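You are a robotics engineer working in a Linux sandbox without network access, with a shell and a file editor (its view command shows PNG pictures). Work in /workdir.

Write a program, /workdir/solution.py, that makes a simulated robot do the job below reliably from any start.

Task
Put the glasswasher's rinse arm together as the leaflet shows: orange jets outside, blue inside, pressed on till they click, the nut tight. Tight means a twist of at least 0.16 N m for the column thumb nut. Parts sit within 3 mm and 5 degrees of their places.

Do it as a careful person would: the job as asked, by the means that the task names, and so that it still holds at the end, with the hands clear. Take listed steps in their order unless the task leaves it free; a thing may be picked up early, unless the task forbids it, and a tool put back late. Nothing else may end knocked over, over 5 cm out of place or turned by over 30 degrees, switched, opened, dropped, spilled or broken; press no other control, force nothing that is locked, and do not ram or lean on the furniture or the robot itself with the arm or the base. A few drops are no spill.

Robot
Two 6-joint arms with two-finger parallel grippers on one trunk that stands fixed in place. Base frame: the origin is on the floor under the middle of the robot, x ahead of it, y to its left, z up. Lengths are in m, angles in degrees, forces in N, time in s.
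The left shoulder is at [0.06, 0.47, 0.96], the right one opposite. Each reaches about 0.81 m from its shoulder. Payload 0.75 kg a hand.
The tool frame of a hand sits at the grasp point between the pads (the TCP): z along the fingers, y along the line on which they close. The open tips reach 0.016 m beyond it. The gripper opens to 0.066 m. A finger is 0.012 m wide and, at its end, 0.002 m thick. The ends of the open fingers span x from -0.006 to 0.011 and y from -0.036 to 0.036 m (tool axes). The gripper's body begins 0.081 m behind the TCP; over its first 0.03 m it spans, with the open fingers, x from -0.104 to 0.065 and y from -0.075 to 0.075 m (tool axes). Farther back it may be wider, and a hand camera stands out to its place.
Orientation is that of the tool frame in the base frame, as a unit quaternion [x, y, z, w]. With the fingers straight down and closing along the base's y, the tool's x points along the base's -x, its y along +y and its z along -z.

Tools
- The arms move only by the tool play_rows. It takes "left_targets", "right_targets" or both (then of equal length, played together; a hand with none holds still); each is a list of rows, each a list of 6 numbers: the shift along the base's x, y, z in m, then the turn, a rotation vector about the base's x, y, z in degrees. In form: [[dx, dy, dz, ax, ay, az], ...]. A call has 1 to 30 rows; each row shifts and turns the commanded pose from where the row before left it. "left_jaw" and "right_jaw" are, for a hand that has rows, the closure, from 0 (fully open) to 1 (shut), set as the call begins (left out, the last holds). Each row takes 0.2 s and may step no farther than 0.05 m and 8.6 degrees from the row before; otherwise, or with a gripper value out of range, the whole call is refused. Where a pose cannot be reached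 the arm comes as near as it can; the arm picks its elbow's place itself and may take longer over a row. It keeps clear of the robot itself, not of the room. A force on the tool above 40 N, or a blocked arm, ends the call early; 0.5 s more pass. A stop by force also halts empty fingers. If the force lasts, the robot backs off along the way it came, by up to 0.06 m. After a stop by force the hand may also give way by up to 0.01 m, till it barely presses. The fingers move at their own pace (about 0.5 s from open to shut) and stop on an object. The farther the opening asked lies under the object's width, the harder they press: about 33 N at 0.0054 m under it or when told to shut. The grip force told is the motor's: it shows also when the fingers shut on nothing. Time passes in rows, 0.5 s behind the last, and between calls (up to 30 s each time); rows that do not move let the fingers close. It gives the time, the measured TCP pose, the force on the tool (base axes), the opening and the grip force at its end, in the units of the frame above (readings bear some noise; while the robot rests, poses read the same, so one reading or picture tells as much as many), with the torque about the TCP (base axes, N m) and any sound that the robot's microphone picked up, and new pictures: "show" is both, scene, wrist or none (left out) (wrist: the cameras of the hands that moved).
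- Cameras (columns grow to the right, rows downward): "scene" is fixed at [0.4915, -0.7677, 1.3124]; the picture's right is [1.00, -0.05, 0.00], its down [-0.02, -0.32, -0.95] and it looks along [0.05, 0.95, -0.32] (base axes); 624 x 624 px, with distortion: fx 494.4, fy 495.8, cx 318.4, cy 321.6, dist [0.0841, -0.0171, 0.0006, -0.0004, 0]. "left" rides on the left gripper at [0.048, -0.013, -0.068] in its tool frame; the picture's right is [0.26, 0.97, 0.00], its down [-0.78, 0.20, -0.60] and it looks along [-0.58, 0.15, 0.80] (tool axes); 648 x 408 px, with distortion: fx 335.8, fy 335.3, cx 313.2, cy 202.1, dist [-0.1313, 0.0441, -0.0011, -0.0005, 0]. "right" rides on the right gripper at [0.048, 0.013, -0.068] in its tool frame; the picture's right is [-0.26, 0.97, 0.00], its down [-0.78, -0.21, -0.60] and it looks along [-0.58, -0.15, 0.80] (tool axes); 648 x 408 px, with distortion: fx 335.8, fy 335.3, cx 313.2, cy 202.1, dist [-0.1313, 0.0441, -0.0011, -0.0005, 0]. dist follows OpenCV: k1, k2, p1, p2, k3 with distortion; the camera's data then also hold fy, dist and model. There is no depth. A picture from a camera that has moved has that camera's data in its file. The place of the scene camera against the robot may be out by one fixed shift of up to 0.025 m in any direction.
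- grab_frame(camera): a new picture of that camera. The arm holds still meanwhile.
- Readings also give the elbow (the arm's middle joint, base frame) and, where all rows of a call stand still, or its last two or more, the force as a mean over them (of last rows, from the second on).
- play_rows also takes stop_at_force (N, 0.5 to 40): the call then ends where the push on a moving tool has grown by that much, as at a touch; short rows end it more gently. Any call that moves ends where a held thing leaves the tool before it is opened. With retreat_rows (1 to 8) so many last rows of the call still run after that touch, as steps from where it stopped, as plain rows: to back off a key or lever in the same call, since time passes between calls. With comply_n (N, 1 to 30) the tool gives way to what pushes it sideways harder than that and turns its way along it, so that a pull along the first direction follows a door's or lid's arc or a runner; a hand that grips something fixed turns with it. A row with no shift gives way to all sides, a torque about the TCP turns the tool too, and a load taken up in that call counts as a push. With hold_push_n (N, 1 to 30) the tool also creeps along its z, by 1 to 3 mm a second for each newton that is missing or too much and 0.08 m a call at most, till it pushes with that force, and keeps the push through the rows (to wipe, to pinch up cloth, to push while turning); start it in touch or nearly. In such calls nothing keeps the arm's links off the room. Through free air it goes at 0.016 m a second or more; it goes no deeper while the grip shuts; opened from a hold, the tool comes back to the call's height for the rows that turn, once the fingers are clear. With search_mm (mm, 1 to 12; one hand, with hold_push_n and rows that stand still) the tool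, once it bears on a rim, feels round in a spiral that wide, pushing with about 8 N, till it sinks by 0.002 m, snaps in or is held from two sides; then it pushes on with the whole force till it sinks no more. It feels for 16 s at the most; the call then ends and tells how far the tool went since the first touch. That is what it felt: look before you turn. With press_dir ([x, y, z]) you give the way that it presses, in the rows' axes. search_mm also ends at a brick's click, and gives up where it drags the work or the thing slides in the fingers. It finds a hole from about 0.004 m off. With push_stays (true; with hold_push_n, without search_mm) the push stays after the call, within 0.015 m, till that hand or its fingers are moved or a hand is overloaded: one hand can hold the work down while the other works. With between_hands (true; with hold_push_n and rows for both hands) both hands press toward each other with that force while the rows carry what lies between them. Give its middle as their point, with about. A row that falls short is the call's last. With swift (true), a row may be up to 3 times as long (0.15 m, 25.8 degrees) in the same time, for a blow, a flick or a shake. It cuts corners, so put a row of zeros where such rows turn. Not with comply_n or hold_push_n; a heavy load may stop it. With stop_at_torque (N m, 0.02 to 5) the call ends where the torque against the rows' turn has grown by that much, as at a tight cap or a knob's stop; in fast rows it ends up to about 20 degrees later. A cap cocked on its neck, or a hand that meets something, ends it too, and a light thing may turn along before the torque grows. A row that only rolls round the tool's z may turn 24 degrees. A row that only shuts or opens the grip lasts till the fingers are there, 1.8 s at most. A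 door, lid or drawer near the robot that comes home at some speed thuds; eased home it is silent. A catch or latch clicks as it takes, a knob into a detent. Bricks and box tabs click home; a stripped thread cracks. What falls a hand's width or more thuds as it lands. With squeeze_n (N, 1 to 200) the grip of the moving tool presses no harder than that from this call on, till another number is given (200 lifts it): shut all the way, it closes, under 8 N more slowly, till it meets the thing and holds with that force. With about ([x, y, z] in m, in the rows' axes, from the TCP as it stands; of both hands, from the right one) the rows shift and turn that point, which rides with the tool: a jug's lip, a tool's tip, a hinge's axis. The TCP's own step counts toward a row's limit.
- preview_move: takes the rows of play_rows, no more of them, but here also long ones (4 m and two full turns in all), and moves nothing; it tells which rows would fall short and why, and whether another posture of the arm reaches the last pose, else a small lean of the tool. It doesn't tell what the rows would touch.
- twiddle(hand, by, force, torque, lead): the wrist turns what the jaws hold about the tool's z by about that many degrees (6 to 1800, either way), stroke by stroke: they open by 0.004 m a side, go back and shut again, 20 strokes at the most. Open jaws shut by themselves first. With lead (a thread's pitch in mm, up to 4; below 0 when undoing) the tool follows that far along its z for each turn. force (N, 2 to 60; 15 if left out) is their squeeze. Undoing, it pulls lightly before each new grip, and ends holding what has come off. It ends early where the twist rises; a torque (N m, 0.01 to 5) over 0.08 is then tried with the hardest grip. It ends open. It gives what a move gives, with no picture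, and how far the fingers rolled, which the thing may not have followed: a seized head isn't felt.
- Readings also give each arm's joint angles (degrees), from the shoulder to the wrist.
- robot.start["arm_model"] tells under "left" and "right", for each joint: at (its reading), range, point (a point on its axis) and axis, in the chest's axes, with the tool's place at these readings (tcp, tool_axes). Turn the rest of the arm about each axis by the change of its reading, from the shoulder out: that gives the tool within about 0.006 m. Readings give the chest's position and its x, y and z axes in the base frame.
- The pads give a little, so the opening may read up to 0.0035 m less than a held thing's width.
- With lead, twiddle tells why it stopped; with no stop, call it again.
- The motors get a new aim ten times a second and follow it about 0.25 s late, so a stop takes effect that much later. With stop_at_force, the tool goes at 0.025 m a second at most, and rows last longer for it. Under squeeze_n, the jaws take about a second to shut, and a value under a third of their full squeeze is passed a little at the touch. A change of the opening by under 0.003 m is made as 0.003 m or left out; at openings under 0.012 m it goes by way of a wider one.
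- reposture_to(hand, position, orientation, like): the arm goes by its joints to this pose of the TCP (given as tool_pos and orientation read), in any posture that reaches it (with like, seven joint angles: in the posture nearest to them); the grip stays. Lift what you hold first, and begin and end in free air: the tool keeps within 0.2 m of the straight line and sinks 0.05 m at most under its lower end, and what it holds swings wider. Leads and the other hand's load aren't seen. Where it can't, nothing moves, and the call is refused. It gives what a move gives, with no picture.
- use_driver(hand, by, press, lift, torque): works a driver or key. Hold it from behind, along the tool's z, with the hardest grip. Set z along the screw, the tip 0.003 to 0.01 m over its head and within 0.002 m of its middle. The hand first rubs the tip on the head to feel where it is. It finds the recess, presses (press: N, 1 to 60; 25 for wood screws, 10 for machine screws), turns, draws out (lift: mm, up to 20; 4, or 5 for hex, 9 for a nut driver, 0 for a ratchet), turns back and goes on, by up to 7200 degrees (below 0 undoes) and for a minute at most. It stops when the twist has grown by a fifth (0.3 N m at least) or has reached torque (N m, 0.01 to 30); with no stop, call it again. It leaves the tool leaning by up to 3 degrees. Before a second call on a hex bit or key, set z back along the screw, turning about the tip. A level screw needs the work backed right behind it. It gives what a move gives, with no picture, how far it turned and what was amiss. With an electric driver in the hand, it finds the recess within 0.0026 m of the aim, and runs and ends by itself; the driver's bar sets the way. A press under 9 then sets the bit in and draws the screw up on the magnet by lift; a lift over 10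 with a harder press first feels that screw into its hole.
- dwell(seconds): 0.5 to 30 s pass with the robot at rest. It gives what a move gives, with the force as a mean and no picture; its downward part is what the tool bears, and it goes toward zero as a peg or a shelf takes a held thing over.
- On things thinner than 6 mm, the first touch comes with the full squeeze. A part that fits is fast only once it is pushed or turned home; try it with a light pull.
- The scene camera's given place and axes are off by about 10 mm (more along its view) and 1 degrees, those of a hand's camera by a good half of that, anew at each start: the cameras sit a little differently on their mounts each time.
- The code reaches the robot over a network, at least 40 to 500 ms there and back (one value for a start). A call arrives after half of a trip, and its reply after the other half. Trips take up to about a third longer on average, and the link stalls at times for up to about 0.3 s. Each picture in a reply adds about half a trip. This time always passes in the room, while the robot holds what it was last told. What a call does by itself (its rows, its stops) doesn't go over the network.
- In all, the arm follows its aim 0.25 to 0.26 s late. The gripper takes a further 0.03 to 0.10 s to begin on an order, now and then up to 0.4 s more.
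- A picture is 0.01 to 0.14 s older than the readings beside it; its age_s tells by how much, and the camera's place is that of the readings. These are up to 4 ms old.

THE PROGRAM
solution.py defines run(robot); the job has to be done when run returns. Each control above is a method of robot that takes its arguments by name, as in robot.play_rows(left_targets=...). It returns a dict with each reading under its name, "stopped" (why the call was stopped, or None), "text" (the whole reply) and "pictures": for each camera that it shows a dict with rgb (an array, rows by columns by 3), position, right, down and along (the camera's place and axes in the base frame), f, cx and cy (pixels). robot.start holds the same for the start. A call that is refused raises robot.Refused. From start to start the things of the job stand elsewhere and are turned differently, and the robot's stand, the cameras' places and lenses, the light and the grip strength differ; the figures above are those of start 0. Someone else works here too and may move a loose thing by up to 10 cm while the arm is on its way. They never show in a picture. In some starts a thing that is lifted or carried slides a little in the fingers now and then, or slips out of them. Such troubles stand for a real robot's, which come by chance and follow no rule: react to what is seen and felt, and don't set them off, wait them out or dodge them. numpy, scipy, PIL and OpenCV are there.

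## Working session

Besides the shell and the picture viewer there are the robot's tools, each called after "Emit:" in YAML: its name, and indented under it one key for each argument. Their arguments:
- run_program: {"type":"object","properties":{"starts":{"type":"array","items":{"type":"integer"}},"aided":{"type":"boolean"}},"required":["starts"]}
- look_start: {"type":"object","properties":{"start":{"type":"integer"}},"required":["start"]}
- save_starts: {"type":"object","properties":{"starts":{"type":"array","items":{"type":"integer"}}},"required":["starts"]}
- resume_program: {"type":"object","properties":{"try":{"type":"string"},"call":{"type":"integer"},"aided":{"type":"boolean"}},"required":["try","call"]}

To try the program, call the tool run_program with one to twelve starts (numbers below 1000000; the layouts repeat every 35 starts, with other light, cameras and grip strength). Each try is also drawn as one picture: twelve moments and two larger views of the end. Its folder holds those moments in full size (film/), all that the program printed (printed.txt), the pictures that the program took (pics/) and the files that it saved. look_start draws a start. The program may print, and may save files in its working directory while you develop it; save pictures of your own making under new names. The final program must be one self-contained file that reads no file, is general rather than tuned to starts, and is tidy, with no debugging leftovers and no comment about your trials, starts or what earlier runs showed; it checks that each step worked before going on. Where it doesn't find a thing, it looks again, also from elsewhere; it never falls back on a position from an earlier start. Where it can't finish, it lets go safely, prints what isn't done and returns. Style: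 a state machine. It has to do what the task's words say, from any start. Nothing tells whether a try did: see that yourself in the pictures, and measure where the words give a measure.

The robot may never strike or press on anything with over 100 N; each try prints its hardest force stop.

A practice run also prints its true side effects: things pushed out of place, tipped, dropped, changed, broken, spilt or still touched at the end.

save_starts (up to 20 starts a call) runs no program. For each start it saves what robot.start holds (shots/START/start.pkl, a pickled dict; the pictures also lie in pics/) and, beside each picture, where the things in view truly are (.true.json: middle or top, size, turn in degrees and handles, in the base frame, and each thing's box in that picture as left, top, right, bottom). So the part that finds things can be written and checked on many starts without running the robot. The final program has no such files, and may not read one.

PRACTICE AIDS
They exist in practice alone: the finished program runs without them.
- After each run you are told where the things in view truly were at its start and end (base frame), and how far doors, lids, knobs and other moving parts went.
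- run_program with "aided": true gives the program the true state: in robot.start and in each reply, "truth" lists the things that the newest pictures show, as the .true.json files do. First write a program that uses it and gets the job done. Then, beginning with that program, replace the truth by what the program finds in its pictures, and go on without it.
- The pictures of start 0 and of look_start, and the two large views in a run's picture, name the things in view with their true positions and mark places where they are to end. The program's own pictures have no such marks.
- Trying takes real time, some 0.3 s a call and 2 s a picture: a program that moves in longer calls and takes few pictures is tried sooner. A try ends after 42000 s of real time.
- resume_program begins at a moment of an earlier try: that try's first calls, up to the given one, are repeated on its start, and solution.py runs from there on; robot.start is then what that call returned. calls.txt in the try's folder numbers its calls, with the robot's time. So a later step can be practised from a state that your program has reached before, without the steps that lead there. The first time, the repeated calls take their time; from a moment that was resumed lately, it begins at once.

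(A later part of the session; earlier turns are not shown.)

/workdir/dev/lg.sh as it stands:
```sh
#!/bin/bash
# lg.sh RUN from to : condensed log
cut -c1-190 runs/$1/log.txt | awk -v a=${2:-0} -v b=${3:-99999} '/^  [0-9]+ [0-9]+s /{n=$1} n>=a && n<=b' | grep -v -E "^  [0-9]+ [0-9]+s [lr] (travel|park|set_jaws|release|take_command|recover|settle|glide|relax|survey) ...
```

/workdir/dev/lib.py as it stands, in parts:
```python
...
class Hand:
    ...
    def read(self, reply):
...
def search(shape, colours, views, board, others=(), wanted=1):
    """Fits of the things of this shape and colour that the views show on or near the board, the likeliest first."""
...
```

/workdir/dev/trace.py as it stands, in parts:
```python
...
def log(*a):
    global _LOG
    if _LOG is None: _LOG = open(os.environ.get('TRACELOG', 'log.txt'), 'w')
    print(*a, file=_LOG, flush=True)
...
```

Emit:
run_program:
  starts: [700,701,702,703,704,705,706,707,708,709,710,711]
  aided: true

```text
start 700: the program ran to its end; ended at 821 s after 411 calls; force stops 0; side effects: none; picture: runs/028_start700/film.png
truly, at the start (base frame, m): rinse column middle [0.453, 0.128, 0.96], turned -112.0 degrees; bearing ring middle [0.511, 0.366, 0.918], turned 12.0 degrees; rinse arm middle [0.611, 0.361, 0.927], turned -87.0 degrees; thrust collar middle [0.386, -0.012, 0.913], turned -166.0 degrees; rinse jet middle [0.516, -0.19, 0.908], turned 16.0 degrees; rinse jet middle [0.461, 0.279, 0.92], turned 124.0 degrees; rinse jet middle [0.455, -0.12, 0.92], turned -22.0 degrees; column thumb nut middle [0.471, -0.076, 0.919], turned 46.0 degrees; rinse parts board middle [0.52, 0.14, 0.909], turned -90.0 degrees
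truly, at the end (base frame, m): rinse column middle [0.452, 0.128, 0.96], turned -113.0 degrees; rinse arm middle [0.452, 0.129, 0.973], turned -58.0 degrees; rinse jet middle [0.386, 0.235, 0.988], turned -69.0 degrees; rinse jet middle [0.418, 0.184, 0.988], turned -136.0 degrees; rinse jet middle [0.487, 0.073, 0.988], turned -136.0 degrees; rinse jet middle [0.518, 0.023, 0.988], turned 167.0 degrees; column thumb nut middle [0.452, 0.128, 1.004], turned -79.0 degrees; teal t-shirt middle [0.448, 0.584, 0.932], its own corners (two of the hem, then the upper outer ends) [[0.369, 0.579, 0.901], [0.441, 0.589, 0.901], [0.498, 0.486, 0.901], [0.393, 0.661, 0.901]], the middle of its top edge [0.532, 0.562, 0.905], 20% lying open; bench brush middle [0.6, 0.52, 0.907], turned -82.0 degrees
truly, parts that move: print key slides from 0 (shut) to 3 (open) mm: -0 at the start, -0 to -0 on the way, -0 at the end; grinder crank turns from 0 (shut) to 360 (open) degrees: -0 at the start, -0 to -0 on the way, -0 at the end
Setback: the orange jet could not be gripped on its spigot.
The rinse arm is put together.

start 701: the program ran to its end; ended at 686 s after 401 calls; force stops 0; side effects: none; picture: runs/028_start701/film.png
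truly, at the start (base frame, m): rinse column middle [0.349, 0.091, 0.96], turned -132.0 degrees; bearing ring middle [0.603, 0.207, 0.915], turned -1.0 degrees; rinse arm middle [0.548, 0.09, 0.925], turned -90.0 degrees; thrust collar middle [0.4, -0.035, 0.917], turned -90.0 degrees; rinse jet middle [0.534, -0.151, 0.92], turned 108.0 degrees; rinse jet middle [0.472, 0.225, 0.92], turned 120.0 degrees; rinse jet middle [0.402, -0.102, 0.92], turned 151.0 degrees; rinse jet middle [0.491, 0.084, 0.92], turned -111.0 degrees; column thumb nut middle [0.451, -0.058, 0.919], turned -96.0 degrees; rinse parts board middle [0.47, 0.09, 0.909], turned -90.0 degrees
truly, at the end (base frame, m): rinse column middle [0.399, 0.086, 0.96], turned -134.0 degrees; rinse arm middle [0.399, 0.085, 0.973], turned -44.0 degrees; rinse jet middle [0.489, -0.002, 0.988], turned -74.0 degrees; rinse jet middle [0.353, 0.13, 0.988], turned 49.0 degrees; rinse jet middle [0.446, 0.04, 0.988], turned -150.0 degrees; rinse jet middle [0.309, 0.172, 0.988], turned -113.0 degrees; column thumb nut middle [0.399, 0.086, 1.004], turned 36.0 degrees; teal t-shirt middle [0.398, 0.534, 0.932], its own corners (two of the hem, then the upper outer ends) [[0.319, 0.529, 0.901], [0.391, 0.539, 0.901], [0.448, 0.436, 0.901], [0.343, 0.611, 0.901]], the middle of its top edge [0.482, 0.512, 0.905], 20% lying open; bench brush middle [0.55, 0.47, 0.907], turned -82.0 degrees; cupping bowl middle [0.58, 0.66, 0.931], turned -90.0 degrees; folded teal t-shirt middle [0.386, 0.816, 0.952], turned -90.0 degrees; folded teal t-shirt middle [0.392, 0.81, 0.931], turned -89.0 degrees; folded teal t-shirt middle [0.395, 0.814, 0.91], turned -91.0 degrees
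truly, parts that move: grinder crank turns from 0 (shut) to 360 (open) degrees: -0 at the start, -0 to -0 on the way, -0 at the end; print key slides from 0 (shut) to 3 (open) mm: -0 at the start, -0 to -0 on the way, -0 at the end; label printer cover turns from 0 (shut) to 95 (open) degrees: -0 at the start, -0 to -0 on the way, -0 at the end
The rinse arm is put together.

start 702: the program ran to its end; ended at 730 s after 388 calls; force stops 0; side effects: none; picture: runs/028_start702/film.png
truly, at the start (base frame, m): rinse column middle [0.43, 0.14, 0.96], turned -90.0 degrees; bearing ring middle [0.395, 0.351, 0.918], turned -38.0 degrees; rinse arm middle [0.548, 0.14, 0.925], turned -90.0 degrees; thrust collar middle [0.333, -0.147, 0.912], turned 144.0 degrees; rinse jet middle [0.481, -0.2, 0.908], turned 76.0 degrees; rinse jet middle [0.451, 0.265, 0.92], turned -169.0 degrees; rinse jet middle [0.399, -0.03, 0.92], turned -71.0 degrees; rinse jet middle [0.359, 0.408, 0.92], turned 29.0 degrees; column thumb nut middle [0.437, -0.195, 0.907], turned -110.0 degrees; rinse parts board middle [0.47, 0.14, 0.909], turned -90.0 degrees
truly, at the end (base frame, m): rinse column middle [0.43, 0.14, 0.96], turned -91.0 degrees; rinse arm middle [0.43, 0.14, 0.973], turned -132.0 degrees; thrust collar middle [0.43, 0.14, 0.991], turned -147.0 degrees; rinse jet middle [0.513, 0.233, 0.988], turned -168.0 degrees; rinse jet middle [0.387, 0.092, 0.988], turned -163.0 degrees; rinse jet middle [0.473, 0.189, 0.988], turned 169.0 degrees; rinse jet middle [0.347, 0.047, 0.988], turned 146.0 degrees; column thumb nut middle [0.43, 0.14, 1.004], turned -106.0 degrees; teal t-shirt middle [0.398, 0.584, 0.932], its own corners (two of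 the hem, then the upper outer ends) [[0.319, 0.579, 0.901], [0.391, 0.589, 0.901], [0.448, 0.486, 0.901], [0.343, 0.661, 0.901]], the middle of its top edge [0.482, 0.562, 0.905], 20% lying open; bench brush middle [0.55, 0.52, 0.907], turned -82.0 degrees; cupping bowl middle [0.58, 0.71, 0.931], turned -90.0 degrees
truly, parts that move: grinder crank turns from 0 (shut) to 360 (open) degrees: -0 at the start, -0 to -0 on the way, -0 at the end; print key slides from 0 (shut) to 3 (open) mm: -0 at the start, -0 to -0 on the way, -0 at the end
The rinse arm is put together.

start 703: the program ran to its end; ended at 719 s after 373 calls; force stops 1, the hardest at 40 N; side effects: none; picture: runs/028_start703/film.png
truly, at the start (base frame, m): rinse column middle [0.43, 0.14, 0.96], turned -90.0 degrees; rinse arm middle [0.556, 0.161, 0.925], turned -84.0 degrees; thrust collar middle [0.344, -0.026, 0.917], turned 143.0 degrees; rinse jet middle [0.379, -0.131, 0.92], turned -96.0 degrees; rinse jet middle [0.501, -0.174, 0.908], turned -166.0 degrees; column thumb nut middle [0.449, -0.207, 0.907], turned 30.0 degrees; rinse parts board middle [0.47, 0.14, 0.909], turned -90.0 degrees
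truly, at the end (base frame, m): rinse column middle [0.43, 0.14, 0.96], turned -91.0 degrees; bearing ring middle [0.43, 0.141, 0.954], turned -180.0 degrees; rinse arm middle [0.43, 0.141, 0.973], turned -150.0 degrees; thrust collar middle [0.429, 0.14, 0.991], turned -173.0 degrees; rinse jet middle [0.322, 0.078, 0.988], turned -136.0 degrees; rinse jet middle [0.486, 0.173, 0.988], turned 84.0 degrees; rinse jet middle [0.374, 0.108, 0.988], turned -117.0 degrees; rinse jet middle [0.538, 0.203, 0.988], turned 59.0 degrees; column thumb nut middle [0.43, 0.14, 1.004], turned -137.0 degrees; teal t-shirt middle [0.398, 0.584, 0.932], its own corners (two of the hem, then the upper outer ends) [[0.319, 0.579, 0.901], [0.391, 0.589, 0.901], [0.448, 0.486, 0.901], [0.343, 0.661, 0.901]], the middle of its top edge [0.482, 0.562, 0.905], 20% lying open; cupping bowl middle [0.58, 0.71, 0.931], turned -90.0 degrees
truly, parts that move: grinder crank turns from 0 (shut) to 360 (open) degrees: -0 at the start, -0 to -0 on the way, -0 at the end; print key slides from 0 (shut) to 3 (open) mm: -0 at the start, -0 to -0 on the way, -0 at the end
Setback: the left hand's move ended early (stopped in row 1 (left hand): the force on the tool passed its limit at 40 N (the readings are from after the stop); the commanded pose is now the measured one).
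The rinse arm is put together.

start 704: the program ran to its end; ended at 702 s after 378 calls; force stops 0; side effects: none; picture: runs/028_start704/film.png
truly, at the start (base frame, m): rinse column middle [0.458, 0.146, 0.96], turned -35.0 degrees; bearing ring middle [0.416, 0.367, 0.918], turned -93.0 degrees; rinse arm middle [0.598, 0.14, 0.925], turned -90.0 degrees; thrust collar middle [0.515, 0.025, 0.917], turned -133.0 degrees; rinse jet middle [0.399, -0.164, 0.908], turned 109.0 degrees; rinse jet middle [0.485, 0.269, 0.92], turned 11.0 degrees; rinse jet middle [0.397, -0.112, 0.92], turned 165.0 degrees; rinse jet middle [0.445, 0.286, 0.92], turned 137.0 degrees; column thumb nut middle [0.492, -0.207, 0.907], turned -57.0 degrees; rinse parts board middle [0.52, 0.14, 0.909], turned -90.0 degrees
truly, at the end (base frame, m): rinse column middle [0.458, 0.146, 0.96], turned -35.0 degrees; bearing ring middle [0.458, 0.146, 0.954], turned -65.0 degrees; rinse arm middle [0.458, 0.146, 0.973], turned 25.0 degrees; thrust collar middle [0.458, 0.146, 0.991], turned -108.0 degrees; rinse jet middle [0.571, 0.198, 0.988], turned 147.0 degrees; rinse jet middle [0.517, 0.173, 0.988], turned 55.0 degrees; rinse jet middle [0.398, 0.119, 0.988], turned -152.0 degrees; rinse jet middle [0.344, 0.094, 0.988], turned -156.0 degrees; column thumb nut middle [0.458, 0.146, 1.004], turned -29.0 degrees; teal t-shirt middle [0.448, 0.584, 0.932], its own corners (two of the hem, then the upper outer ends) [[0.369, 0.579, 0.901], [0.441, 0.589, 0.901], [0.498, 0.486, 0.901], [0.393, 0.661, 0.901]], the middle of its top edge [0.532, 0.562, 0.905], 20% lying open; bench brush middle [0.6, 0.52, 0.907], turned -82.0 degrees
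truly, parts that move: print key slides from 0 (shut) to 3 (open) mm: -0 at the start, -0 to -0 on the way, -0 at the end
The rinse arm is put together.

start 705: the program ran to its end; ended at 761 s after 435 calls; force stops 0; side effects: none; picture: runs/028_start705/film.png
truly, at the start (base frame, m): rinse column middle [0.43, 0.09, 0.96], turned -90.0 degrees; bearing ring middle [0.485, 0.313, 0.918], turned 42.0 degrees; rinse arm middle [0.548, 0.09, 0.925], turned -90.0 degrees; thrust collar middle [0.557, -0.128, 0.917], turned -21.0 degrees; rinse jet middle [0.384, -0.179, 0.92], turned 166.0 degrees; rinse jet middle [0.445, 0.248, 0.92], turned -176.0 degrees; rinse jet middle [0.498, -0.252, 0.908], turned -113.0 degrees; column thumb nut middle [0.5, -0.128, 0.919], turned -21.0 degrees; rinse parts board middle [0.47, 0.09, 0.909], turned -90.0 degrees
truly, at the end (base frame, m): rinse column middle [0.429, 0.091, 0.96], turned -90.0 degrees; rinse arm middle [0.429, 0.091, 0.973], turned -120.0 degrees; rinse jet middle [0.367, -0.017, 0.988], turned -59.0 degrees; rinse jet middle [0.397, 0.035, 0.988], turned 179.0 degrees; rinse jet middle [0.461, 0.148, 0.988], turned -46.0 degrees; rinse jet middle [0.491, 0.2, 0.988], turned -145.0 degrees; column thumb nut middle [0.429, 0.091, 1.004], turned 91.0 degrees; teal t-shirt middle [0.398, 0.534, 0.932], its own corners (two of the hem, then the upper outer ends) [[0.319, 0.529, 0.901], [0.391, 0.539, 0.901], [0.448, 0.436, 0.901], [0.343, 0.611, 0.901]], the middle of its top edge [0.482, 0.512, 0.905], 20% lying open; bench brush middle [0.55, 0.47, 0.907], turned -82.0 degrees; cupping bowl middle [0.58, 0.66, 0.931], turned -90.0 degrees; folded teal t-shirt middle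 [0.386, 0.816, 0.952], turned -90.0 degrees; folded teal t-shirt middle [0.392, 0.81, 0.931], turned -89.0 degrees; folded teal t-shirt middle [0.395, 0.814, 0.91], turned -91.0 degrees
truly, parts that move: grinder crank turns from 0 (shut) to 360 (open) degrees: -0 at the start, -0 to -0 on the way, -0 at the end; print key slides from 0 (shut) to 3 (open) mm: -0 at the start, -0 to -0 on the way, -0 at the end; label printer cover turns from 0 (shut) to 95 (open) degrees: -0 at the start, -0 to -0 on the way, -0 at the end
Setback: the blue jet is not where it was.
Setback: the orange jet is not seen on its seat.
The rinse arm is put together.

start 706: the program ran to its end; ended at 649 s after 339 calls; force stops 0; side effects: none; picture: runs/028_start706/film.png
truly, at the start (base frame, m): rinse column middle [0.349, 0.135, 0.96], turned -114.0 degrees; bearing ring middle [0.361, 0.015, 0.918], turned 97.0 degrees; rinse arm middle [0.592, 0.133, 0.925], turned 93.0 degrees; thrust collar middle [0.536, -0.132, 0.917], turned 26.0 degrees; rinse jet middle [0.494, -0.083, 0.92], turned -144.0 degrees; rinse jet middle [0.464, 0.305, 0.92], turned 109.0 degrees; rinse jet middle [0.478, -0.001, 0.92], turned 149.0 degrees; rinse jet middle [0.436, 0.344, 0.92], turned 96.0 degrees; column thumb nut middle [0.399, -0.165, 0.91], turned -59.0 degrees; rinse parts board middle [0.47, 0.14, 0.909], turned -90.0 degrees
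truly, at the end (base frame, m): rinse column middle [0.401, 0.13, 0.96], turned -115.0 degrees; rinse arm middle [0.401, 0.13, 0.973], turned -149.0 degrees; rinse jet middle [0.294, 0.065, 0.988], turned -163.0 degrees; rinse jet middle [0.456, 0.164, 0.988], turned 154.0 degrees; rinse jet middle [0.345, 0.096, 0.988], turned -142.0 degrees; rinse jet middle [0.508, 0.195, 0.988], turned 153.0 degrees; column thumb nut middle [0.401, 0.13, 1.004], turned 135.0 degrees; teal t-shirt middle [0.398, 0.584, 0.932], its own corners (two of the hem, then the upper outer ends) [[0.319, 0.579, 0.901], [0.391, 0.589, 0.901], [0.448, 0.486, 0.901], [0.343, 0.661, 0.901]], the middle of its top edge [0.482, 0.562, 0.905], 20% lying open; bench brush middle [0.55, 0.52, 0.907], turned -82.0 degrees; cupping bowl middle [0.58, 0.71, 0.931], turned -90.0 degrees
truly, parts that move: grinder crank turns from 0 (shut) to 360 (open) degrees: -0 at the start, -0 to -0 on the way, -0 at the end; print key slides from 0 (shut) to 3 (open) mm: -0 at the start, -0 to -0 on the way, -0 at the end; label printer cover turns from 0 (shut) to 95 (open) degrees: -0 at the start, -0 to -0 on the way, -0 at the end
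The rinse arm is put together.

start 707: the program ran to its end; ended at 796 s after 412 calls; force stops 0; side effects: none; picture: runs/028_start707/film.png
truly, at the start (base frame, m): rinse column middle [0.403, 0.132, 0.96], turned -34.0 degrees; bearing ring middle [0.46, 0.337, 0.918], turned -13.0 degrees; rinse arm middle [0.594, 0.119, 0.925], turned 80.0 degrees; thrust collar middle [0.493, 0.011, 0.917], turned 55.0 degrees; rinse jet middle [0.503, -0.177, 0.908], turned 81.0 degrees; rinse jet middle [0.404, 0.319, 0.92], turned 91.0 degrees; rinse jet middle [0.366, -0.136, 0.92], turned -165.0 degrees; rinse jet middle [0.358, 0.374, 0.92], turned 61.0 degrees; column thumb nut middle [0.421, -0.034, 0.919], turned -156.0 degrees; rinse parts board middle [0.47, 0.14, 0.909], turned -90.0 degrees
truly, at the end (base frame, m): rinse column middle [0.402, 0.132, 0.96], turned -34.0 degrees; bearing ring middle [0.402, 0.132, 0.954], turned -14.0 degrees; rinse arm middle [0.402, 0.132, 0.973], turned 56.0 degrees; thrust collar middle [0.403, 0.133, 0.991], turned 18.0 degrees; rinse jet middle [0.471, 0.236, 0.988], turned -168.0 degrees; rinse jet middle [0.366, 0.078, 0.988], turned -173.0 degrees; rinse jet middle [0.438, 0.186, 0.988], turned 118.0 degrees; rinse jet middle [0.333, 0.028, 0.988], turned 128.0 degrees; column thumb nut middle [0.402, 0.132, 1.004], turned 158.0 degrees; teal t-shirt middle [0.398, 0.584, 0.932], its own corners (two of the hem, then the upper outer ends) [[0.319, 0.579, 0.901], [0.391, 0.589, 0.901], [0.448, 0.486, 0.901], [0.343, 0.661, 0.901]], the middle of its top edge [0.482, 0.562, 0.905], 20% lying open; bench brush middle [0.55, 0.52, 0.907], turned -82.0 degrees; cupping bowl middle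 [0.58, 0.71, 0.931], turned -90.0 degrees; rinse parts board middle [0.47, 0.14, 0.909], turned -90.0 degrees
truly, parts that move: grinder crank turns from 0 (shut) to 360 (open) degrees: -0 at the start, -0 to -0 on the way, -0 at the end; print key slides from 0 (shut) to 3 (open) mm: -0 at the start, -0 to -0 on the way, -0 at the end; label printer cover turns from 0 (shut) to 95 (open) degrees: -0 at the start, -0 to -0 on the way, -0 at the end
Setback: the thumb nut slipped out of the left hand.
The rinse arm is put together.

start 708: the program ran to its end; ended at 837 s after 410 calls; force stops 0; side effects: none; picture: runs/028_start708/film.png
truly, at the start (base frame, m): rinse column middle [0.363, 0.046, 0.96], turned -35.0 degrees; bearing ring middle [0.35, -0.086, 0.918], turned 49.0 degrees; rinse arm middle [0.608, -0.118, 0.924], turned -130.0 degrees; thrust collar middle [0.585, 0.041, 0.917], turned 88.0 degrees; rinse jet middle [0.456, -0.11, 0.92], turned -122.0 degrees; rinse jet middle [0.445, 0.225, 0.92], turned 158.0 degrees; rinse jet middle [0.359, -0.27, 0.908], turned 71.0 degrees; rinse jet middle [0.445, 0.282, 0.92], turned 128.0 degrees; column thumb nut middle [0.405, -0.222, 0.919], turned 93.0 degrees; teal t-shirt middle [0.398, 0.484, 0.932], its own corners (two of the hem, then the upper outer ends) [[0.319, 0.479, 0.901], [0.391, 0.489, 0.901], [0.448, 0.386, 0.901], [0.343, 0.561, 0.901]], the middle of its top edge [0.482, 0.462, 0.905], 20% lying open; bench brush middle [0.55, 0.42, 0.907], turned -82.0 degrees; rinse parts board middle [0.47, 0.04, 0.909], turned -90.0 degrees; folded teal t-shirt middle [0.386, 0.766, 0.952], turned -90.0 degrees; folded teal t-shirt middle [0.392, 0.76, 0.931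], turned -89.0 degrees; cupping bowl middle [0.58, 0.61, 0.931], turned -90.0 degrees; folded teal t-shirt middle [0.395, 0.764, 0.91], turned -91.0 degrees
truly, at the end (base frame, m): rinse column middle [0.395, 0.069, 0.96], turned -41.0 degrees; rinse arm middle [0.395, 0.07, 0.973], turned -132.0 degrees; rinse jet middle [0.478, 0.163, 0.988], turned 40.0 degrees; rinse jet middle [0.352, 0.021, 0.988], turned 119.0 degrees; rinse jet middle [0.438, 0.118, 0.988], turned 32.0 degrees; rinse jet middle [0.312, -0.024, 0.988], turned 125.0 degrees; column thumb nut middle [0.395, 0.069, 1.004], turned 87.0 degrees; teal t-shirt middle [0.398, 0.484, 0.932], its own corners (two of the hem, then the upper outer ends) [[0.319, 0.479, 0.901], [0.391, 0.489, 0.901], [0.448, 0.386, 0.901], [0.343, 0.561, 0.901]], the middle of its top edge [0.482, 0.462, 0.905], 20% lying open; bench brush middle [0.55, 0.42, 0.907], turned -82.0 degrees; folded teal t-shirt middle [0.386, 0.766, 0.952], turned -90.0 degrees; folded teal t-shirt middle [0.392, 0.76, 0.931], turned -89.0 degrees; cupping bowl middle [0.58, 0.61, 0.931], turned -90.0 degrees; folded teal t-shirt middle [0.395, 0.764, 0.91], turned -91.0 degrees; cupping bowl middle [0.58, 0.715, 0.931], turned -90.0 degrees
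truly, parts that move: grinder crank turns from 0 (shut) to 360 (open) degrees: -0 at the start, -0 to -0 on the way, -0 at the end; print key slides from 0 (shut) to 3 (open) mm: -0 at the start, -0 to -0 on the way, -0 at the end
Setback: a pose is out of reach of the right hand.
Setback: a pose is out of reach of the right hand.
The rinse arm is put together.

start 709: the program ran to its end; ended at 702 s after 407 calls; force stops 0; side effects: none; picture: runs/028_start709/film.png
truly, at the start (base frame, m): rinse column middle [0.366, 0.141, 0.96], turned -69.0 degrees; bearing ring middle [0.467, 0.385, 0.918], turned 109.0 degrees; rinse arm middle [0.548, 0.14, 0.925], turned -90.0 degrees; thrust collar middle [0.567, -0.047, 0.917], turned -142.0 degrees; rinse jet middle [0.502, -0.201, 0.908], turned -34.0 degrees; rinse jet middle [0.451, 0.254, 0.92], turned 158.0 degrees; rinse jet middle [0.516, -0.05, 0.92], turned 158.0 degrees; rinse jet middle [0.569, 0.319, 0.92], turned 159.0 degrees; column thumb nut middle [0.382, -0.149, 0.919], turned 7.0 degrees; rinse parts board middle [0.47, 0.14, 0.909], turned -90.0 degrees
truly, at the end (base frame, m): rinse column middle [0.402, 0.138, 0.96], turned -70.0 degrees; bearing ring middle [0.402, 0.138, 0.954], turned 25.0 degrees; rinse arm middle [0.401, 0.138, 0.973], turned -159.0 degrees; thrust collar middle [0.401, 0.139, 0.991], turned -121.0 degrees; rinse jet middle [0.284, 0.093, 0.988], turned -145.0 degrees; rinse jet middle [0.462, 0.162, 0.988], turned 49.0 degrees; rinse jet middle [0.34, 0.115, 0.988], turned -70.0 degrees; rinse jet middle [0.518, 0.183, 0.988], turned 67.0 degrees; column thumb nut middle [0.402, 0.138, 1.004], turned -64.0 degrees; teal t-shirt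 middle [0.398, 0.584, 0.932], its own corners (two of the hem, then the upper outer ends) [[0.319, 0.579, 0.901], [0.391, 0.589, 0.901], [0.448, 0.486, 0.901], [0.343, 0.661, 0.901]], the middle of its top edge [0.482, 0.562, 0.905], 20% lying open; bench brush middle [0.55, 0.52, 0.907], turned -82.0 degrees; cupping bowl middle [0.58, 0.71, 0.931], turned -90.0 degrees
truly, parts that move: grinder crank turns from 0 (shut) to 360 (open) degrees: -0 at the start, -0 to -0 on the way, -0 at the end; print key slides from 0 (shut) to 3 (open) mm: -0 at the start, -0 to -0 on the way, -0 at the end; label printer cover turns from 0 (shut) to 95 (open) degrees: -0 at the start, -0 to -0 on the way, -0 at the end
The rinse arm is put together.

start 710: the program ran to its end; ended at 795 s after 446 calls; force stops 0; side effects: none; picture: runs/028_start710/film.png
truly, at the start (base frame, m): rinse column middle [0.395, 0.133, 0.96], turned 166.0 degrees; bearing ring middle [0.559, 0.345, 0.918], turned 99.0 degrees; rinse arm middle [0.555, 0.059, 0.925], turned 77.0 degrees; thrust collar middle [0.336, -0.071, 0.913], turned -97.0 degrees; rinse jet middle [0.375, -0.168, 0.908], turned 79.0 degrees; rinse jet middle [0.416, 0.33, 0.92], turned 40.0 degrees; rinse jet middle [0.414, -0.095, 0.92], turned -140.0 degrees; rinse jet middle [0.359, 0.33, 0.92], turned 147.0 degrees; column thumb nut middle [0.514, -0.127, 0.919], turned 162.0 degrees; rinse parts board middle [0.47, 0.14, 0.909], turned -90.0 degrees
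truly, at the end (base frame, m): rinse column middle [0.395, 0.133, 0.96], turned 165.0 degrees; bearing ring middle [0.395, 0.132, 0.954], turned 85.0 degrees; rinse arm middle [0.395, 0.132, 0.973], turned 45.0 degrees; thrust collar middle [0.395, 0.133, 0.991], turned -87.0 degrees; rinse jet middle [0.306, 0.044, 0.988], turned 165.0 degrees; rinse jet middle [0.349, 0.087, 0.988], turned -180.0 degrees; rinse jet middle [0.441, 0.178, 0.988], turned 106.0 degrees; rinse jet middle [0.484, 0.22, 0.988], turned 107.0 degrees; column thumb nut middle [0.395, 0.133, 1.004], turned -57.0 degrees; teal t-shirt middle [0.398, 0.584, 0.932], its own corners (two of the hem, then the upper outer ends) [[0.319, 0.579, 0.901], [0.391, 0.589, 0.901], [0.448, 0.486, 0.901], [0.343, 0.661, 0.901]], the middle of its top edge [0.482, 0.562, 0.905], 20% lying open; bench brush middle [0.55, 0.52, 0.907], turned -82.0 degrees; cupping bowl middle [0.58, 0.71, 0.931], turned -90.0 degrees
truly, parts that move: grinder crank turns from 0 (shut) to 360 (open) degrees: -0 at the start, -0 to -0 on the way, -0 at the end; print key slides from 0 (shut) to 3 (open) mm: -0 at the start, -0 to -0 on the way, -0 at the end
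Setback: the orange jet is not seen on its seat.
The rinse arm is put together.

start 711: the program ran to its end; ended at 602 s after 354 calls; force stops 0; side effects: none; picture: runs/028_start711/film.png
truly, at the start (base frame, m): rinse column middle [0.388, 0.108, 0.96], turned -2.0 degrees; bearing ring middle [0.4, 0.265, 0.918], turned -90.0 degrees; rinse arm middle [0.555, 0.311, 0.927], turned -94.0 degrees; thrust collar middle [0.364, 0.35, 0.917], turned 124.0 degrees; rinse jet middle [0.497, -0.026, 0.92], turned 174.0 degrees; rinse jet middle [0.45, 0.303, 0.92], turned -56.0 degrees; rinse jet middle [0.48, -0.186, 0.908], turned -90.0 degrees; rinse jet middle [0.398, 0.394, 0.92], turned -160.0 degrees; column thumb nut middle [0.374, -0.045, 0.919], turned 31.0 degrees; rinse parts board middle [0.47, 0.14, 0.909], turned -90.0 degrees
truly, at the end (base frame, m): rinse column middle [0.403, 0.106, 0.96], turned -2.0 degrees; rinse arm middle [0.403, 0.106, 0.973], turned -138.0 degrees; rinse jet middle [0.31, 0.022, 0.988], turned -167.0 degrees; rinse jet middle [0.451, 0.15, 0.988], turned -160.0 degrees; rinse jet middle [0.355, 0.062, 0.988], turned -137.0 degrees; rinse jet middle [0.495, 0.19, 0.988], turned 148.0 degrees; column thumb nut middle [0.403, 0.106, 1.004], turned -165.0 degrees; teal t-shirt middle [0.398, 0.584, 0.932], its own corners (two of the hem, then the upper outer ends) [[0.319, 0.579, 0.901], [0.391, 0.589, 0.901], [0.448, 0.486, 0.901], [0.343, 0.661, 0.901]], the middle of its top edge [0.482, 0.562, 0.905], 20% lying open; bench brush middle [0.55, 0.52, 0.907], turned -82.0 degrees; cupping bowl middle [0.58, 0.71, 0.931], turned -90.0 degrees
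truly, parts that move: grinder crank turns from 0 (shut) to 360 (open) degrees: -0 at the start, -0 to -0 on the way, -0 at the end; print key slides from 0 (shut) to 3 (open) mm: -0 at the start, -0 to -0 on the way, -0 at the end; label printer cover turns from 0 (shut) to 95 (open) degrees: -0 at the start, -0 to -0 on the way, -0 at the end
The rinse arm is put together.
```

```bash
cd /workdir; cp -r src src_028; cat > dev/sb.sh <<'E'
#!/bin/bash
# sb.sh RUN [before] [after]: context round each setback
grep -B${2:-12} -A${3:-4} "SETBACK" runs/$1/log.txt | sed 's/the force on the tool passed its limit at \([0-9]*\) N (the readings are from after the stop); the commanded pose is now the measured one/\1N/' | cut -c1-175
E
chmod +x dev/sb.sh; for s in 700 703 708; do echo "#### $s"; dev/sb.sh 028_start$s 12 2; done
```

```text
#### 700
  183 404s l press     r3 [371.0 220.1 984.2] F[-3 4 13] w14.5   
  184 405s l let_go    r3 [370.1 221.0 984.3] F[1 -2 2] w31.1   
  185 407s l release   r4 [368.5 220.5 1012.5] F[2 -0 -7] w31.5   
== verify orange jet t=407 cpu=82
     assembly True [456.7 129.9 912.3] t0.1 [456.8 129.9 912.3] y128.6 s0.60 n109   TRUE [453 128 960] y-112 t0   TRUE [453 127 973] y-54 t0
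     inplace orange jet True d [-0.0 0.0 0.4] s0.78 n61 c0.80   TRUE [381 229 989] y-65 t0
== choose orange jet t=407 cpu=82
== press_home orange jet t=407 cpu=82
     PAIR ['right cost 3.5 hold p-45 at [535 32 988] yaw -156 pitch -45 open 32 q[52 45 44 -24 51 -143] seat None', 'left cost 0.4 hold p-7 at [379 228 988] yaw -126 pitch -8 
  186 412s l park      r18 [297.0 468.1 1160.3] F[9 0 7] w31.5   
  187 418s r travel    r29 [506.5 21.7 1036.3] F[-8 -9 -2] w32.0   
     near [525.9 24.7 985.3] t0.0 d [-8.9 -7.6 -2.9 0.0 0.0 -0.0] s0.33 n61   TRUE [526 26 988] y170 t0
!! SETBACK the orange jet could not be gripped on its spigot
== recover orange jet t=418 cpu=82
  188 420s r draw_off  r2 [506.4 22.1 1036.3] F[-10 -11 -3] w44.0   
#### 703
== pick blue jet t=208 cpu=63
     PICK left cost 37.1 hold p-98 at [419 255 920] yaw 77 pitch -7 open 32 q[-25 24 83 -11 87 -99] seat None room 0
  88 217s l travel    r12 [431.7 262.5 977.5] F[16 -7 1] w31.6   
     near [418.1 256.3 917.6] t90.0 d [-0.9 1.0 -2.3 0.0 -0.0 1.1] s0.70 n51   TRUE [417 255 920] y-15 t90
  89 219s l glide     r4 [422.4 260.7 935.6] F[12 -5 1] w31.6   
     settled [0.7 0.4 -0.7]
  90 220s l glide     r2 [422.4 259.9 932.4] F[5 -2 17] w30.4   
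  91 221s l settle    r2 [422.4 259.9 932.3] F[-2 1 18] w30.0   
  92 222s l settle    r2 [422.4 260.1 932.4] F[-3 2 22] w30.0   
  93 224s l settle    r2 [422.4 260.1 932.2] F[-1 1 25] w30.0   
     settled [0.7 -0.2 4.9]
  94 225s l set_jaws  r3 [423.9 259.7 931.5] F[-4 2 2] w20.7 stopped in row 1 (left hand): 40N  
!! SETBACK the left hand's move ended early (stopped in row 1 (left hand): 40N)
== recover blue jet t=225 cpu=68
  95 226s l draw_off  r2 [422.1 259.5 932.8] F[-0 1 4] w32.0   
#### 708
     settled [0.0 -1.2 -1.5]
  126 306s r set_jaws  r3 [366.9 -259.1 918.3] F[1 0 6] w14.9   
  127 307s r glide     r1 [365.7 -258.9 924.2] F[1 0 -7] w14.9   
  128 309s r glide     r6 [370.5 -244.0 962.9] F[-1 -1 -5] w14.9   
     held [3.4 0.1 9.6] p-51.8 ay0.2 taken [3.4 -0.0 8.8] p-52.2 s0.78 n40 [369.4 -247.0 953.2] t89.8   TRUE [364 -255 953] y84 t90
== carry blue jet t=309 cpu=65
     PLACE right cost 11.7 hold p-52 at [441 122 989] yaw -88 pitch -52 open 25 q[47 52 35 38 60 129] seat 0.065
== set_jet blue jet t=309 cpu=65
  129 314s r travel    r19 [444.2 76.9 1017.2] F[-7 -8 1] w14.9   
     held [3.6 0.1 9.3] p-51.5 ay0.1 taken [3.4 -0.0 8.8] p-52.2 s0.75 n40 [444.1 86.4 1014.3] t0.0   TRUE [444 79 1013] y-91 t1
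     assembly True [396.1 75.4 911.7] t0.3 [396.4 75.8 911.7] y46.7 s0.71 n134   TRUE [396 68 960] y-38 t0   TRUE [396 69 973] y-135 t0
     spigot 0.065 - - [0.5 1.0] - [441.1 122.7 987.5] d[0.1 -0.3 -0.2]
!! SETBACK a pose is out of reach of the right hand
== recover blue jet t=314 cpu=66
  130 316s r draw_off  r2 [445.4 77.6 1047.7] F[-18 -18 -7] w14.9   
  131 317s r take_command r0 [445.4 77.5 1047.0] F[8 7 4] w14.9   
== carry blue jet t=317 cpu=66
     PLACE right cost 17.1 hold p-51 at [441 122 989] yaw -89 pitch -51 open 25 q[48 52 35 38 60 130] seat 0.065
== set_jet blue jet t=317 cpu=66
  132 319s r travel    r3 [444.4 77.4 1005.8] F[21 19 2] w14.9   
     held [3.6 0.1 9.4] p-51.5 ay0.1 taken [3.4 -0.0 8.8] p-52.2 s0.75 n40 [444.3 86.9 1002.5] t1.4   TRUE [445 79 1002] y-91 t2
     assembly True [396.0 75.5 911.7] t0.2 [396.2 75.6 911.7] y46.6 s0.70 n139   TRUE [396 68 960] y-38 t0   TRUE [396 69 973] y-135 t0
     spigot 0.065 - - [0.4 0.9] - [440.9 122.6 987.5] d[0.0 -0.3 -0.1]
!! SETBACK a pose is out of reach of the right hand
== recover blue jet t=319 cpu=66
  133 320s r draw_off  r2 [444.7 76.9 1039.6] F[-14 -14 -5] w14.9   
```

```bash
cd /workdir && for s in 705 710 707; do echo "#### $s"; dev/sb.sh 028_start$s 20 3; done | grep -v -E " settle "
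```

```text
#### 705
  53 125s l glide     r2 [425.5 94.8 1001.7] F[14 -12 2] w40.7   
  54 126s l glide     r2 [425.4 94.7 995.2] F[13 -9 4] w40.7   
  55 127s l glide     r2 [425.2 95.4 985.1] F[3 -3 3] w40.7   
  56 128s l glide     r2 [425.9 95.1 978.4] F[7 -6 12] w40.7   
     lowered [0.9 -0.6 1.1] of [41.2 33.2 25.2 17.2 9.2 -1.0]
  57 129s l relax     r2 [425.9 95.1 978.6] F[-2 2 -1] w40.7   
  58 130s l let_go    r3 [426.3 95.5 978.5] F[-2 0 -1] w57.6   
  59 132s l release   r5 [427.3 95.8 1019.7] F[-1 1 -7] w57.6   
== verify rinse arm t=132 cpu=59
     assembly True [424.5 89.9 912.3] t0.3 [425.0 89.8 912.3] y60.1 s0.71 n389   TRUE [430 90 960] y-90 t0   TRUE [431 90 973] y-121 t0
     inplace rinse arm True d [-0.1 -0.2 0.5] s0.71 n246 c0.99   TRUE [431 90 973] y-121 t0
== choose rinse arm t=132 cpu=60
== look_closely blue jet t=132 cpu=60
  60 136s l park      r13 [297.1 470.1 1162.0] F[8 0 7] w57.6   
  61 139s r travel    r14 [491.1 -237.8 973.9] F[-15 -8 -2] w65.9   
     find blue jet True [493.3 -250.5 907.8] t90.0 h-113 s0.83 c0.94   TRUE [498 -252 908] y-113 t90
== pick blue jet t=139 cpu=61
     PICK right cost 4.3 hold p-52 at [493 -251 908] yaw 67 pitch 38 open 32 q[15 16 105 43 42 -83] seat None room 0
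  62 143s r travel    r11 [488.5 -272.6 964.1] F[14 4 -1] w31.9   
     near [500.4 -245.9 908.0] t90.0 d [7.1 4.6 0.2 -0.0 0.0 -0.7] s0.11 n61   TRUE [429 -295 908] y149 t90
!! SETBACK the blue jet is not where it was
== recover blue jet t=143 cpu=61
  63 144s r draw_off  r2 [488.0 -271.8 964.6] F[11 4 -3] w44.1   
  64 145s r draw_off  r3 [482.5 -283.3 978.0] F[12 3 -3] w44.1   
--
  150 310s l glide     r1 [486.8 210.5 985.5] F[11 -1 7] w14.6   
  151 311s l glide     r2 [487.3 210.5 984.1] F[13 -2 11] w14.6   
     lowered [2.3 0.5 -6.1] of [5.8 1.8 -2.2 -6.2 -10.2]
  152 312s l press     r3 [488.4 214.1 979.4] F[9 -0 19] w14.6   
  153 313s l press     r3 [489.9 218.7 974.0] F[9 0 19] w14.6   
  154 314s l press     r3 [489.9 218.5 974.0] F[10 1 17] w14.6   
  155 315s l let_go    r3 [489.5 218.9 974.4] F[-4 1 2] w31.5   
  156 317s l release   r4 [489.1 219.7 996.7] F[2 -1 -7] w31.5   
== verify orange jet t=317 cpu=79
     assembly True [424.8 89.3 911.8] t0.3 [425.0 89.7 911.8] y63.0 s0.43 n193 s0.36 n89 s0.36 n89   TRUE [430 90 960] y-90 t0   TRUE [430 90 973] y-117 t0
     inplace orange jet False d [-0.7 -1.6 -0.0] s0.08 n65 c0.00   TRUE [460 148 988] y-43 t0
  157 323s l travel    r17 [466.5 199.2 1089.4] F[-11 7 -4] w65.5   
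     assembly True [424.8 88.7 911.5] t0.1 [424.8 88.9 911.5] y63.0 s0.58 n206   TRUE [430 90 960] y-90 t0   TRUE [430 90 973] y-117 t0
     inplace orange jet False d [-1.2 -1.8 -0.2] s0.33 n62 c0.00   TRUE [460 148 988] y-43 t0
  158 327s l travel    r13 [461.5 255.4 1090.3] F[17 -8 7] w65.5   
     assembly True [424.5 89.6 911.6] t0.2 [424.2 89.5 911.6] y63.0 s0.63 n282   TRUE [430 90 960] y-90 t0   TRUE [430 90 973] y-117 t0
     inplace orange jet False d [-3.5 3.6 -1.5] s0.36 n60 c0.00   TRUE [460 148 988] y-43 t0
  159 331s l travel    r17 [490.5 211.0 1126.3] F[-17 13 -13] w65.5   
     assembly True [424.7 89.5 911.6] t0.2 [424.3 89.4 911.6] y62.8 s0.69 n360   TRUE [430 90 960] y-90 t0   TRUE [430 90 973] y-117 t0
     inplace orange jet False d [1.7 1.4 -0.0] s0.38 n61 c0.00   TRUE [460 148 988] y-43 t0
!! SETBACK the orange jet is not seen on its seat
== recover orange jet t=331 cpu=82
  160 333s l draw_off  r2 [490.6 211.0 1126.4] F[-14 11 -11] w65.5   
  161 334s l draw_off  r2 [485.4 211.9 1146.6] F[-17 13 -13] w65.5   
#### 710
  122 263s l glide     r2 [304.6 33.1 989.6] F[-1 -5 13] w14.7   
     lowered [-0.6 -0.6 0.1] of [5.8 1.8 -2.2 -6.2 -10.2]
  123 264s l press     r3 [301.7 32.0 986.0] F[0 -6 18] w14.4   
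  124 266s l press     r3 [295.4 29.3 978.8] F[-0 -7 18] w14.4   
  125 267s l press     r3 [295.2 29.3 978.7] F[-1 1 14] w14.4   
  126 268s l let_go    r3 [293.6 29.9 973.0] F[0 3 -2] w31.5   
  127 270s l release   r4 [291.2 29.9 996.2] F[0 -4 -6] w31.5   
== verify orange jet t=270 cpu=70
     assembly False [401.2 130.6 912.2] t0.2 [400.8 130.5 911.8] y45.4 s0.39 n166 s0.49 n70 s0.46 n70   TRUE [396 132 960] y166 t0   TRUE [396 132 973] y44 t0
  128 274s l travel    r11 [303.4 45.8 1091.6] F[1 -3 -4] w65.4   
     assembly True [404.6 129.5 912.0] t0.1 [404.4 129.4 912.0] y43.1 s0.51 n134 s0.57 n31 s0.45 n32   TRUE [396 132 960] y166 t0   TRUE [396 132 973] y44 t0
     inplace orange jet False d [2.6 0.2 -0.1] s0.32 n61 c0.00   TRUE [350 87 988] y180 t0
  129 282s l park      r24 [297.4 470.3 1161.6] F[8 1 6] w65.4   
  130 286s r travel    r18 [306.6 -10.4 1093.1] F[-9 -14 -9] w66.0   
     assembly True [404.0 133.6 912.0] t0.3 [404.5 133.4 912.0] y44.3 s0.73 n552   TRUE [396 132 960] y166 t0   TRUE [396 132 973] y44 t0
     inplace orange jet False d [3.6 -2.6 0.8] s0.22 n60 c0.00   TRUE [350 87 988] y180 t0
  131 291s r park      r16 [299.0 -471.2 1160.9] F[8 -0 6] w66.0   
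  132 294s l travel    r13 [277.1 117.8 1103.0] F[-4 7 -4] w65.4   
     assembly True [402.8 131.9 910.5] t0.3 [402.4 131.7 910.5] y44.7 s0.74 n494   TRUE [396 132 960] y166 t0   TRUE [396 132 973] y44 t0
     inplace orange jet False d [-3.0 3.9 -0.6] s0.41 n59 c0.00   TRUE [350 87 988] y180 t0
!! SETBACK the orange jet is not seen on its seat
== recover orange jet t=294 cpu=75
  133 296s l draw_off  r2 [277.2 117.4 1103.2] F[-5 7 -4] w65.4   
  134 297s l draw_off  r3 [276.1 122.0 1121.0] F[0 -2 -8] w65.4   
#### 707
  244 527s r glide     r2 [311.5 191.8 919.7] F[5 15 0] w28.4   
  245 528s r glide     r1 [311.3 191.9 916.3] F[0 2 3] w28.4   
     lowered [1.4 -1.2 -0.8] of [3.0 -1.5]
  246 529s r let_go    r3 [310.9 191.8 915.9] F[-2 -9 -0] w49.4   
  247 531s r release   r4 [310.9 191.0 942.3] F[2 4 -6] w49.4   
== look_closely thumb nut t=531 cpu=102
  248 538s r park      r29 [296.0 -471.8 1159.0] F[0 1 4] w49.4   
  249 540s l travel    r11 [330.5 200.8 993.7] F[-8 7 -3] w65.9   
     find thumb nut True [312.8 195.6 906.1] t0.0 h0 s0.81 c0.91   TRUE [310 194 907] y-139 t0
== pick thumb nut t=540 cpu=103
     PICK left cost 1.3 hold p-0 at [313 196 906] yaw 30 pitch -0 open 46 q[-48 9 107 2 65 -75] seat None room 0
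  250 543s l travel    r5 [314.4 197.4 968.9] F[9 -9 2] w46.1   
     near [313.7 196.4 904.2] t0.0 d [0.9 0.9 -2.0 -0.0 0.0 -0.0] s0.69 n77   TRUE [310 194 907] y-139 t0
  251 545s l glide     r4 [314.9 197.0 925.2] F[1 -0 4] w46.1   
     settled [0.8 0.4 2.0]
  252 546s l glide     r3 [314.2 196.8 915.7] F[1 -0 8] w45.8   
     settled [0.1 0.2 1.4]
  253 548s l set_jaws  r3 [314.5 196.7 915.7] F[3 -4 10] w28.4   
  254 549s l glide     r1 [313.1 198.7 924.7] F[0 -0 -7] w28.4   
  255 551s l glide     r6 [315.0 197.0 968.9] F[-4 3 -2] w0.0 stopped in row 5 (left hand): the held thing left the tool; the commanded pose is now the measured one  
!! SETBACK the thumb nut slipped out of the left hand
== recover thumb nut t=551 cpu=103
  256 552s l draw_off  r2 [315.7 196.3 968.9] F[3 -2 2] w12.0   
  257 554s l draw_off  r3 [315.7 196.0 987.6] F[0 -0 -6] w12.0   
```

```bash
cd /workdir && cat > dev/tr.py <<'E'
"""tr.py RUN from to : per call, hand pose reading and truth of the mounted things"""
import pickle,sys,re,numpy as np
def load(d):
    out=[]
    with open(f'runs/{d}/log.pkl','rb') as f:
        while True:
            try:
                x=pickle.load(f)
                if 'refused' not in x[2]: out.append(x)
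            except EOFError: return out
d=sys.argv[1]; L=load(d); txt=open(f'runs/{d}/log.txt').read()
want=sys.argv[4].split(',') if len(sys.argv)>4 else ['column','arm','jet']
for n in range(int(sys.argv[2]),int(sys.argv[3])+1):
    r=L[n][2]; m=re.search(rf'^  {n} \d+s ([lr] \w+) +r\d+ (\[.*?\] F\[.*?\] w\S+)',txt,re.M)
    ts=[t for t in r.get('truth') or [] if any(t['name'].endswith(w) for w in want) and (t['centre'][2]>0.935 or 'all' in want)]
    print(n,m and m.group(1),m and m.group(2),r.get('heard') or '','|',*[f"{t['name'].split()[-1]}({t['centre'][0]*1000:.0f},{t['centre'][1]*1000:.0f},{t['centre'][2]*1000:.0f} t{t['tilt']})" for t in ts])
E
python dev/tr.py 028_start705 143 157; dev/lg.sh 028_start705 143 151 | grep -v "^  [0-9]"; python dev/tr.py 028_start710 114 128;  dev/lg.sh 028_start710 112 122 | grep -v "^  [0-9]"
```

```text
143 l settle [485.6 210.3 999.4] F[15 -4 -2] w14.6  | column(430,90,960 t0) arm(430,89,973 t0) jet(459,147,988 t0) jet(487,201,996 t1)
144 l settle [484.8 210.8 1003.9] F[21 -5 0] w14.6  | column(430,90,960 t0) arm(430,89,973 t0) jet(459,147,988 t0) jet(486,201,1001 t1)
145 l settle [485.2 210.6 1004.1] F[20 -4 -1] w14.6  | column(430,90,960 t0) arm(430,89,973 t0) jet(459,147,988 t0) jet(487,201,1001 t1)
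146 l settle [485.2 210.6 1004.2] F[15 -2 -2] w14.6  | column(430,90,960 t0) arm(430,89,973 t0) jet(459,147,988 t0) jet(486,201,1001 t1)
147 l glide [484.8 210.8 992.4] F[2 1 5] w14.6  | column(430,90,960 t0) arm(430,89,973 t0) jet(459,148,988 t0) jet(486,201,989 t1)
148 l glide [484.9 211.0 988.1] F[-11 3 0] w14.6  | column(430,90,960 t0) arm(430,90,974 t2) jet(459,148,986 t2) jet(486,202,985 t1)
149 l glide [486.0 210.6 986.3] F[7 0 7] w14.6  | column(430,90,960 t0) arm(430,90,974 t3) jet(460,148,985 t3) jet(487,201,983 t1)
150 l glide [486.8 210.5 985.5] F[11 -1 7] w14.6  | column(430,90,960 t0) arm(430,90,974 t4) jet(461,148,985 t4) jet(488,201,982 t1)
151 l glide [487.3 210.5 984.1] F[13 -2 11] w14.6  | column(430,90,960 t0) arm(430,90,974 t4) jet(461,148,984 t4) jet(489,201,981 t2)
152 l press [488.4 214.1 979.4] F[9 -0 19] w14.6  | column(432,93,964 t3) arm(432,93,978 t8) jet(462,152,984 t8) jet(489,205,976 t1)
153 l press [489.9 218.7 974.0] F[9 0 19] w14.6  | column(434,96,968 t8) arm(435,98,982 t12) jet(465,158,983 t12) jet(491,209,971 t4)
154 l press [489.9 218.5 974.0] F[10 1 17] w14.6  | column(434,96,968 t8) arm(435,98,982 t12) jet(465,157,983 t12) jet(491,209,971 t4)
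155 l let_go [489.5 218.9 974.4] F[-4 1 2] w31.5  | column(430,90,960 t0) arm(430,90,973 t0) jet(460,148,988 t0)
156 l release [489.1 219.7 996.7] F[2 -1 -7] w31.5  | column(430,90,960 t0) arm(430,90,973 t0) jet(460,148,988 t0)
157 l travel [466.5 199.2 1089.4] F[-11 7 -4] w65.5  | column(430,90,960 t0) arm(430,90,973 t0) jet(460,148,988 t0)
     settled [0.2 0.6 -0.9]
     lowered [2.3 0.5 -6.1] of [5.8 1.8 -2.2 -6.2 -10.2]
114 l glide [305.0 33.9 997.1] F[6 -21 0] w14.7  | column(395,133,960 t0) arm(395,132,973 t0) jet(350,85,988 t0) jet(440,179,988 t0) jet(307,41,997 t1)
115 l settle [305.4 34.1 1000.2] F[4 -21 -1] w14.7  | column(395,133,960 t0) arm(395,132,973 t0) jet(350,85,988 t0) jet(440,179,988 t0) jet(308,42,1000 t1)
116 l settle [304.2 34.6 1002.4] F[0 2 -6] w14.7  | column(395,133,960 t0) arm(395,132,973 t0) jet(350,85,988 t0) jet(440,179,988 t0) jet(307,42,1002 t1)
117 l settle [304.4 34.0 1003.6] F[-1 4 -4] w14.7  | column(395,133,960 t0) arm(395,132,973 t0) jet(350,85,988 t0) jet(440,179,988 t0) jet(307,41,1004 t1)
118 l settle [304.4 33.8 1004.1] F[-2 4 -5] w14.7  | column(395,133,960 t0) arm(395,132,973 t0) jet(350,85,988 t0) jet(440,179,988 t0) jet(307,41,1004 t1)
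119 l glide [303.3 33.6 992.9] F[0 -3 5] w14.7  | column(395,133,960 t0) arm(395,133,974 t2) jet(350,85,986 t2) jet(439,179,991 t2) jet(305,41,993 t1)
120 l glide [303.7 33.8 990.6] F[1 -5 7] w14.7  | column(395,133,960 t0) arm(395,133,974 t3) jet(350,85,985 t3) jet(439,179,993 t3) jet(306,41,991 t1)
121 l glide [304.4 33.3 990.0] F[-1 -4 9] w14.7  | column(395,133,960 t0) arm(395,133,974 t4) jet(350,85,985 t4) jet(439,179,993 t4) jet(306,41,990 t0)
122 l glide [304.6 33.1 989.6] F[-1 -5 13] w14.7  | column(395,133,960 t0) arm(395,133,974 t4) jet(350,85,985 t4) jet(439,179,993 t4) jet(306,40,990 t1)
123 l press [301.7 32.0 986.0] F[0 -6 18] w14.4  | column(394,131,963 t2) arm(393,131,977 t7) jet(348,83,984 t7) jet(437,176,999 t7) jet(303,39,986 t1)
124 l press [295.4 29.3 978.8] F[-0 -7 18] w14.4  | column(390,127,969 t9) arm(389,125,983 t13) jet(341,78,982 t13) jet(431,167,1011 t13) jet(297,36,979 t1)
125 l press [295.2 29.3 978.7] F[-1 1 14] w14.4  | column(390,126,969 t9) arm(389,125,983 t13) jet(341,78,982 t13) jet(432,167,1011 t13) jet(297,36,979 t1)
126 l let_go [293.6 29.9 973.0] F[0 3 -2] w31.5  | column(396,132,960 t0) arm(396,132,973 t0) jet(350,87,988 t0) jet(443,178,988 t0)
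127 l release [291.2 29.9 996.2] F[0 -4 -6] w31.5  | column(396,132,960 t0) arm(396,132,973 t0) jet(350,87,988 t0) jet(443,178,988 t0)
128 l travel [303.4 45.8 1091.6] F[1 -3 -4] w65.4  | column(396,132,960 t0) arm(396,132,973 t0) jet(350,87,988 t0) jet(443,178,988 t0)
     held [4.5 0.0 9.7] p-51.9 ay-0.2 taken [4.4 -0.0 10.4] p-52.4 s0.75 n39 [282.4 20.5 1013.5] t0.3   TRUE [276 23 1016] y-164 t1
     assembly True [401.2 131.1 911.8] t0.5 [400.8 130.5 911.8] y46.6 s0.53 n114 s0.53 n114 s0.53 n114   TRUE [395 133 960] y166 t0   TRUE [395 132 973] y46 t0
     spigot -0.125 [-1.0 1.8] - - - [314.4 39.5 987.4] d[-0.6 -0.1 -0.4]
     settled [-0.8 0.1 -0.2]
     lowered [-0.6 -0.6 0.1] of [5.8 1.8 -2.2 -6.2 -10.2]
```

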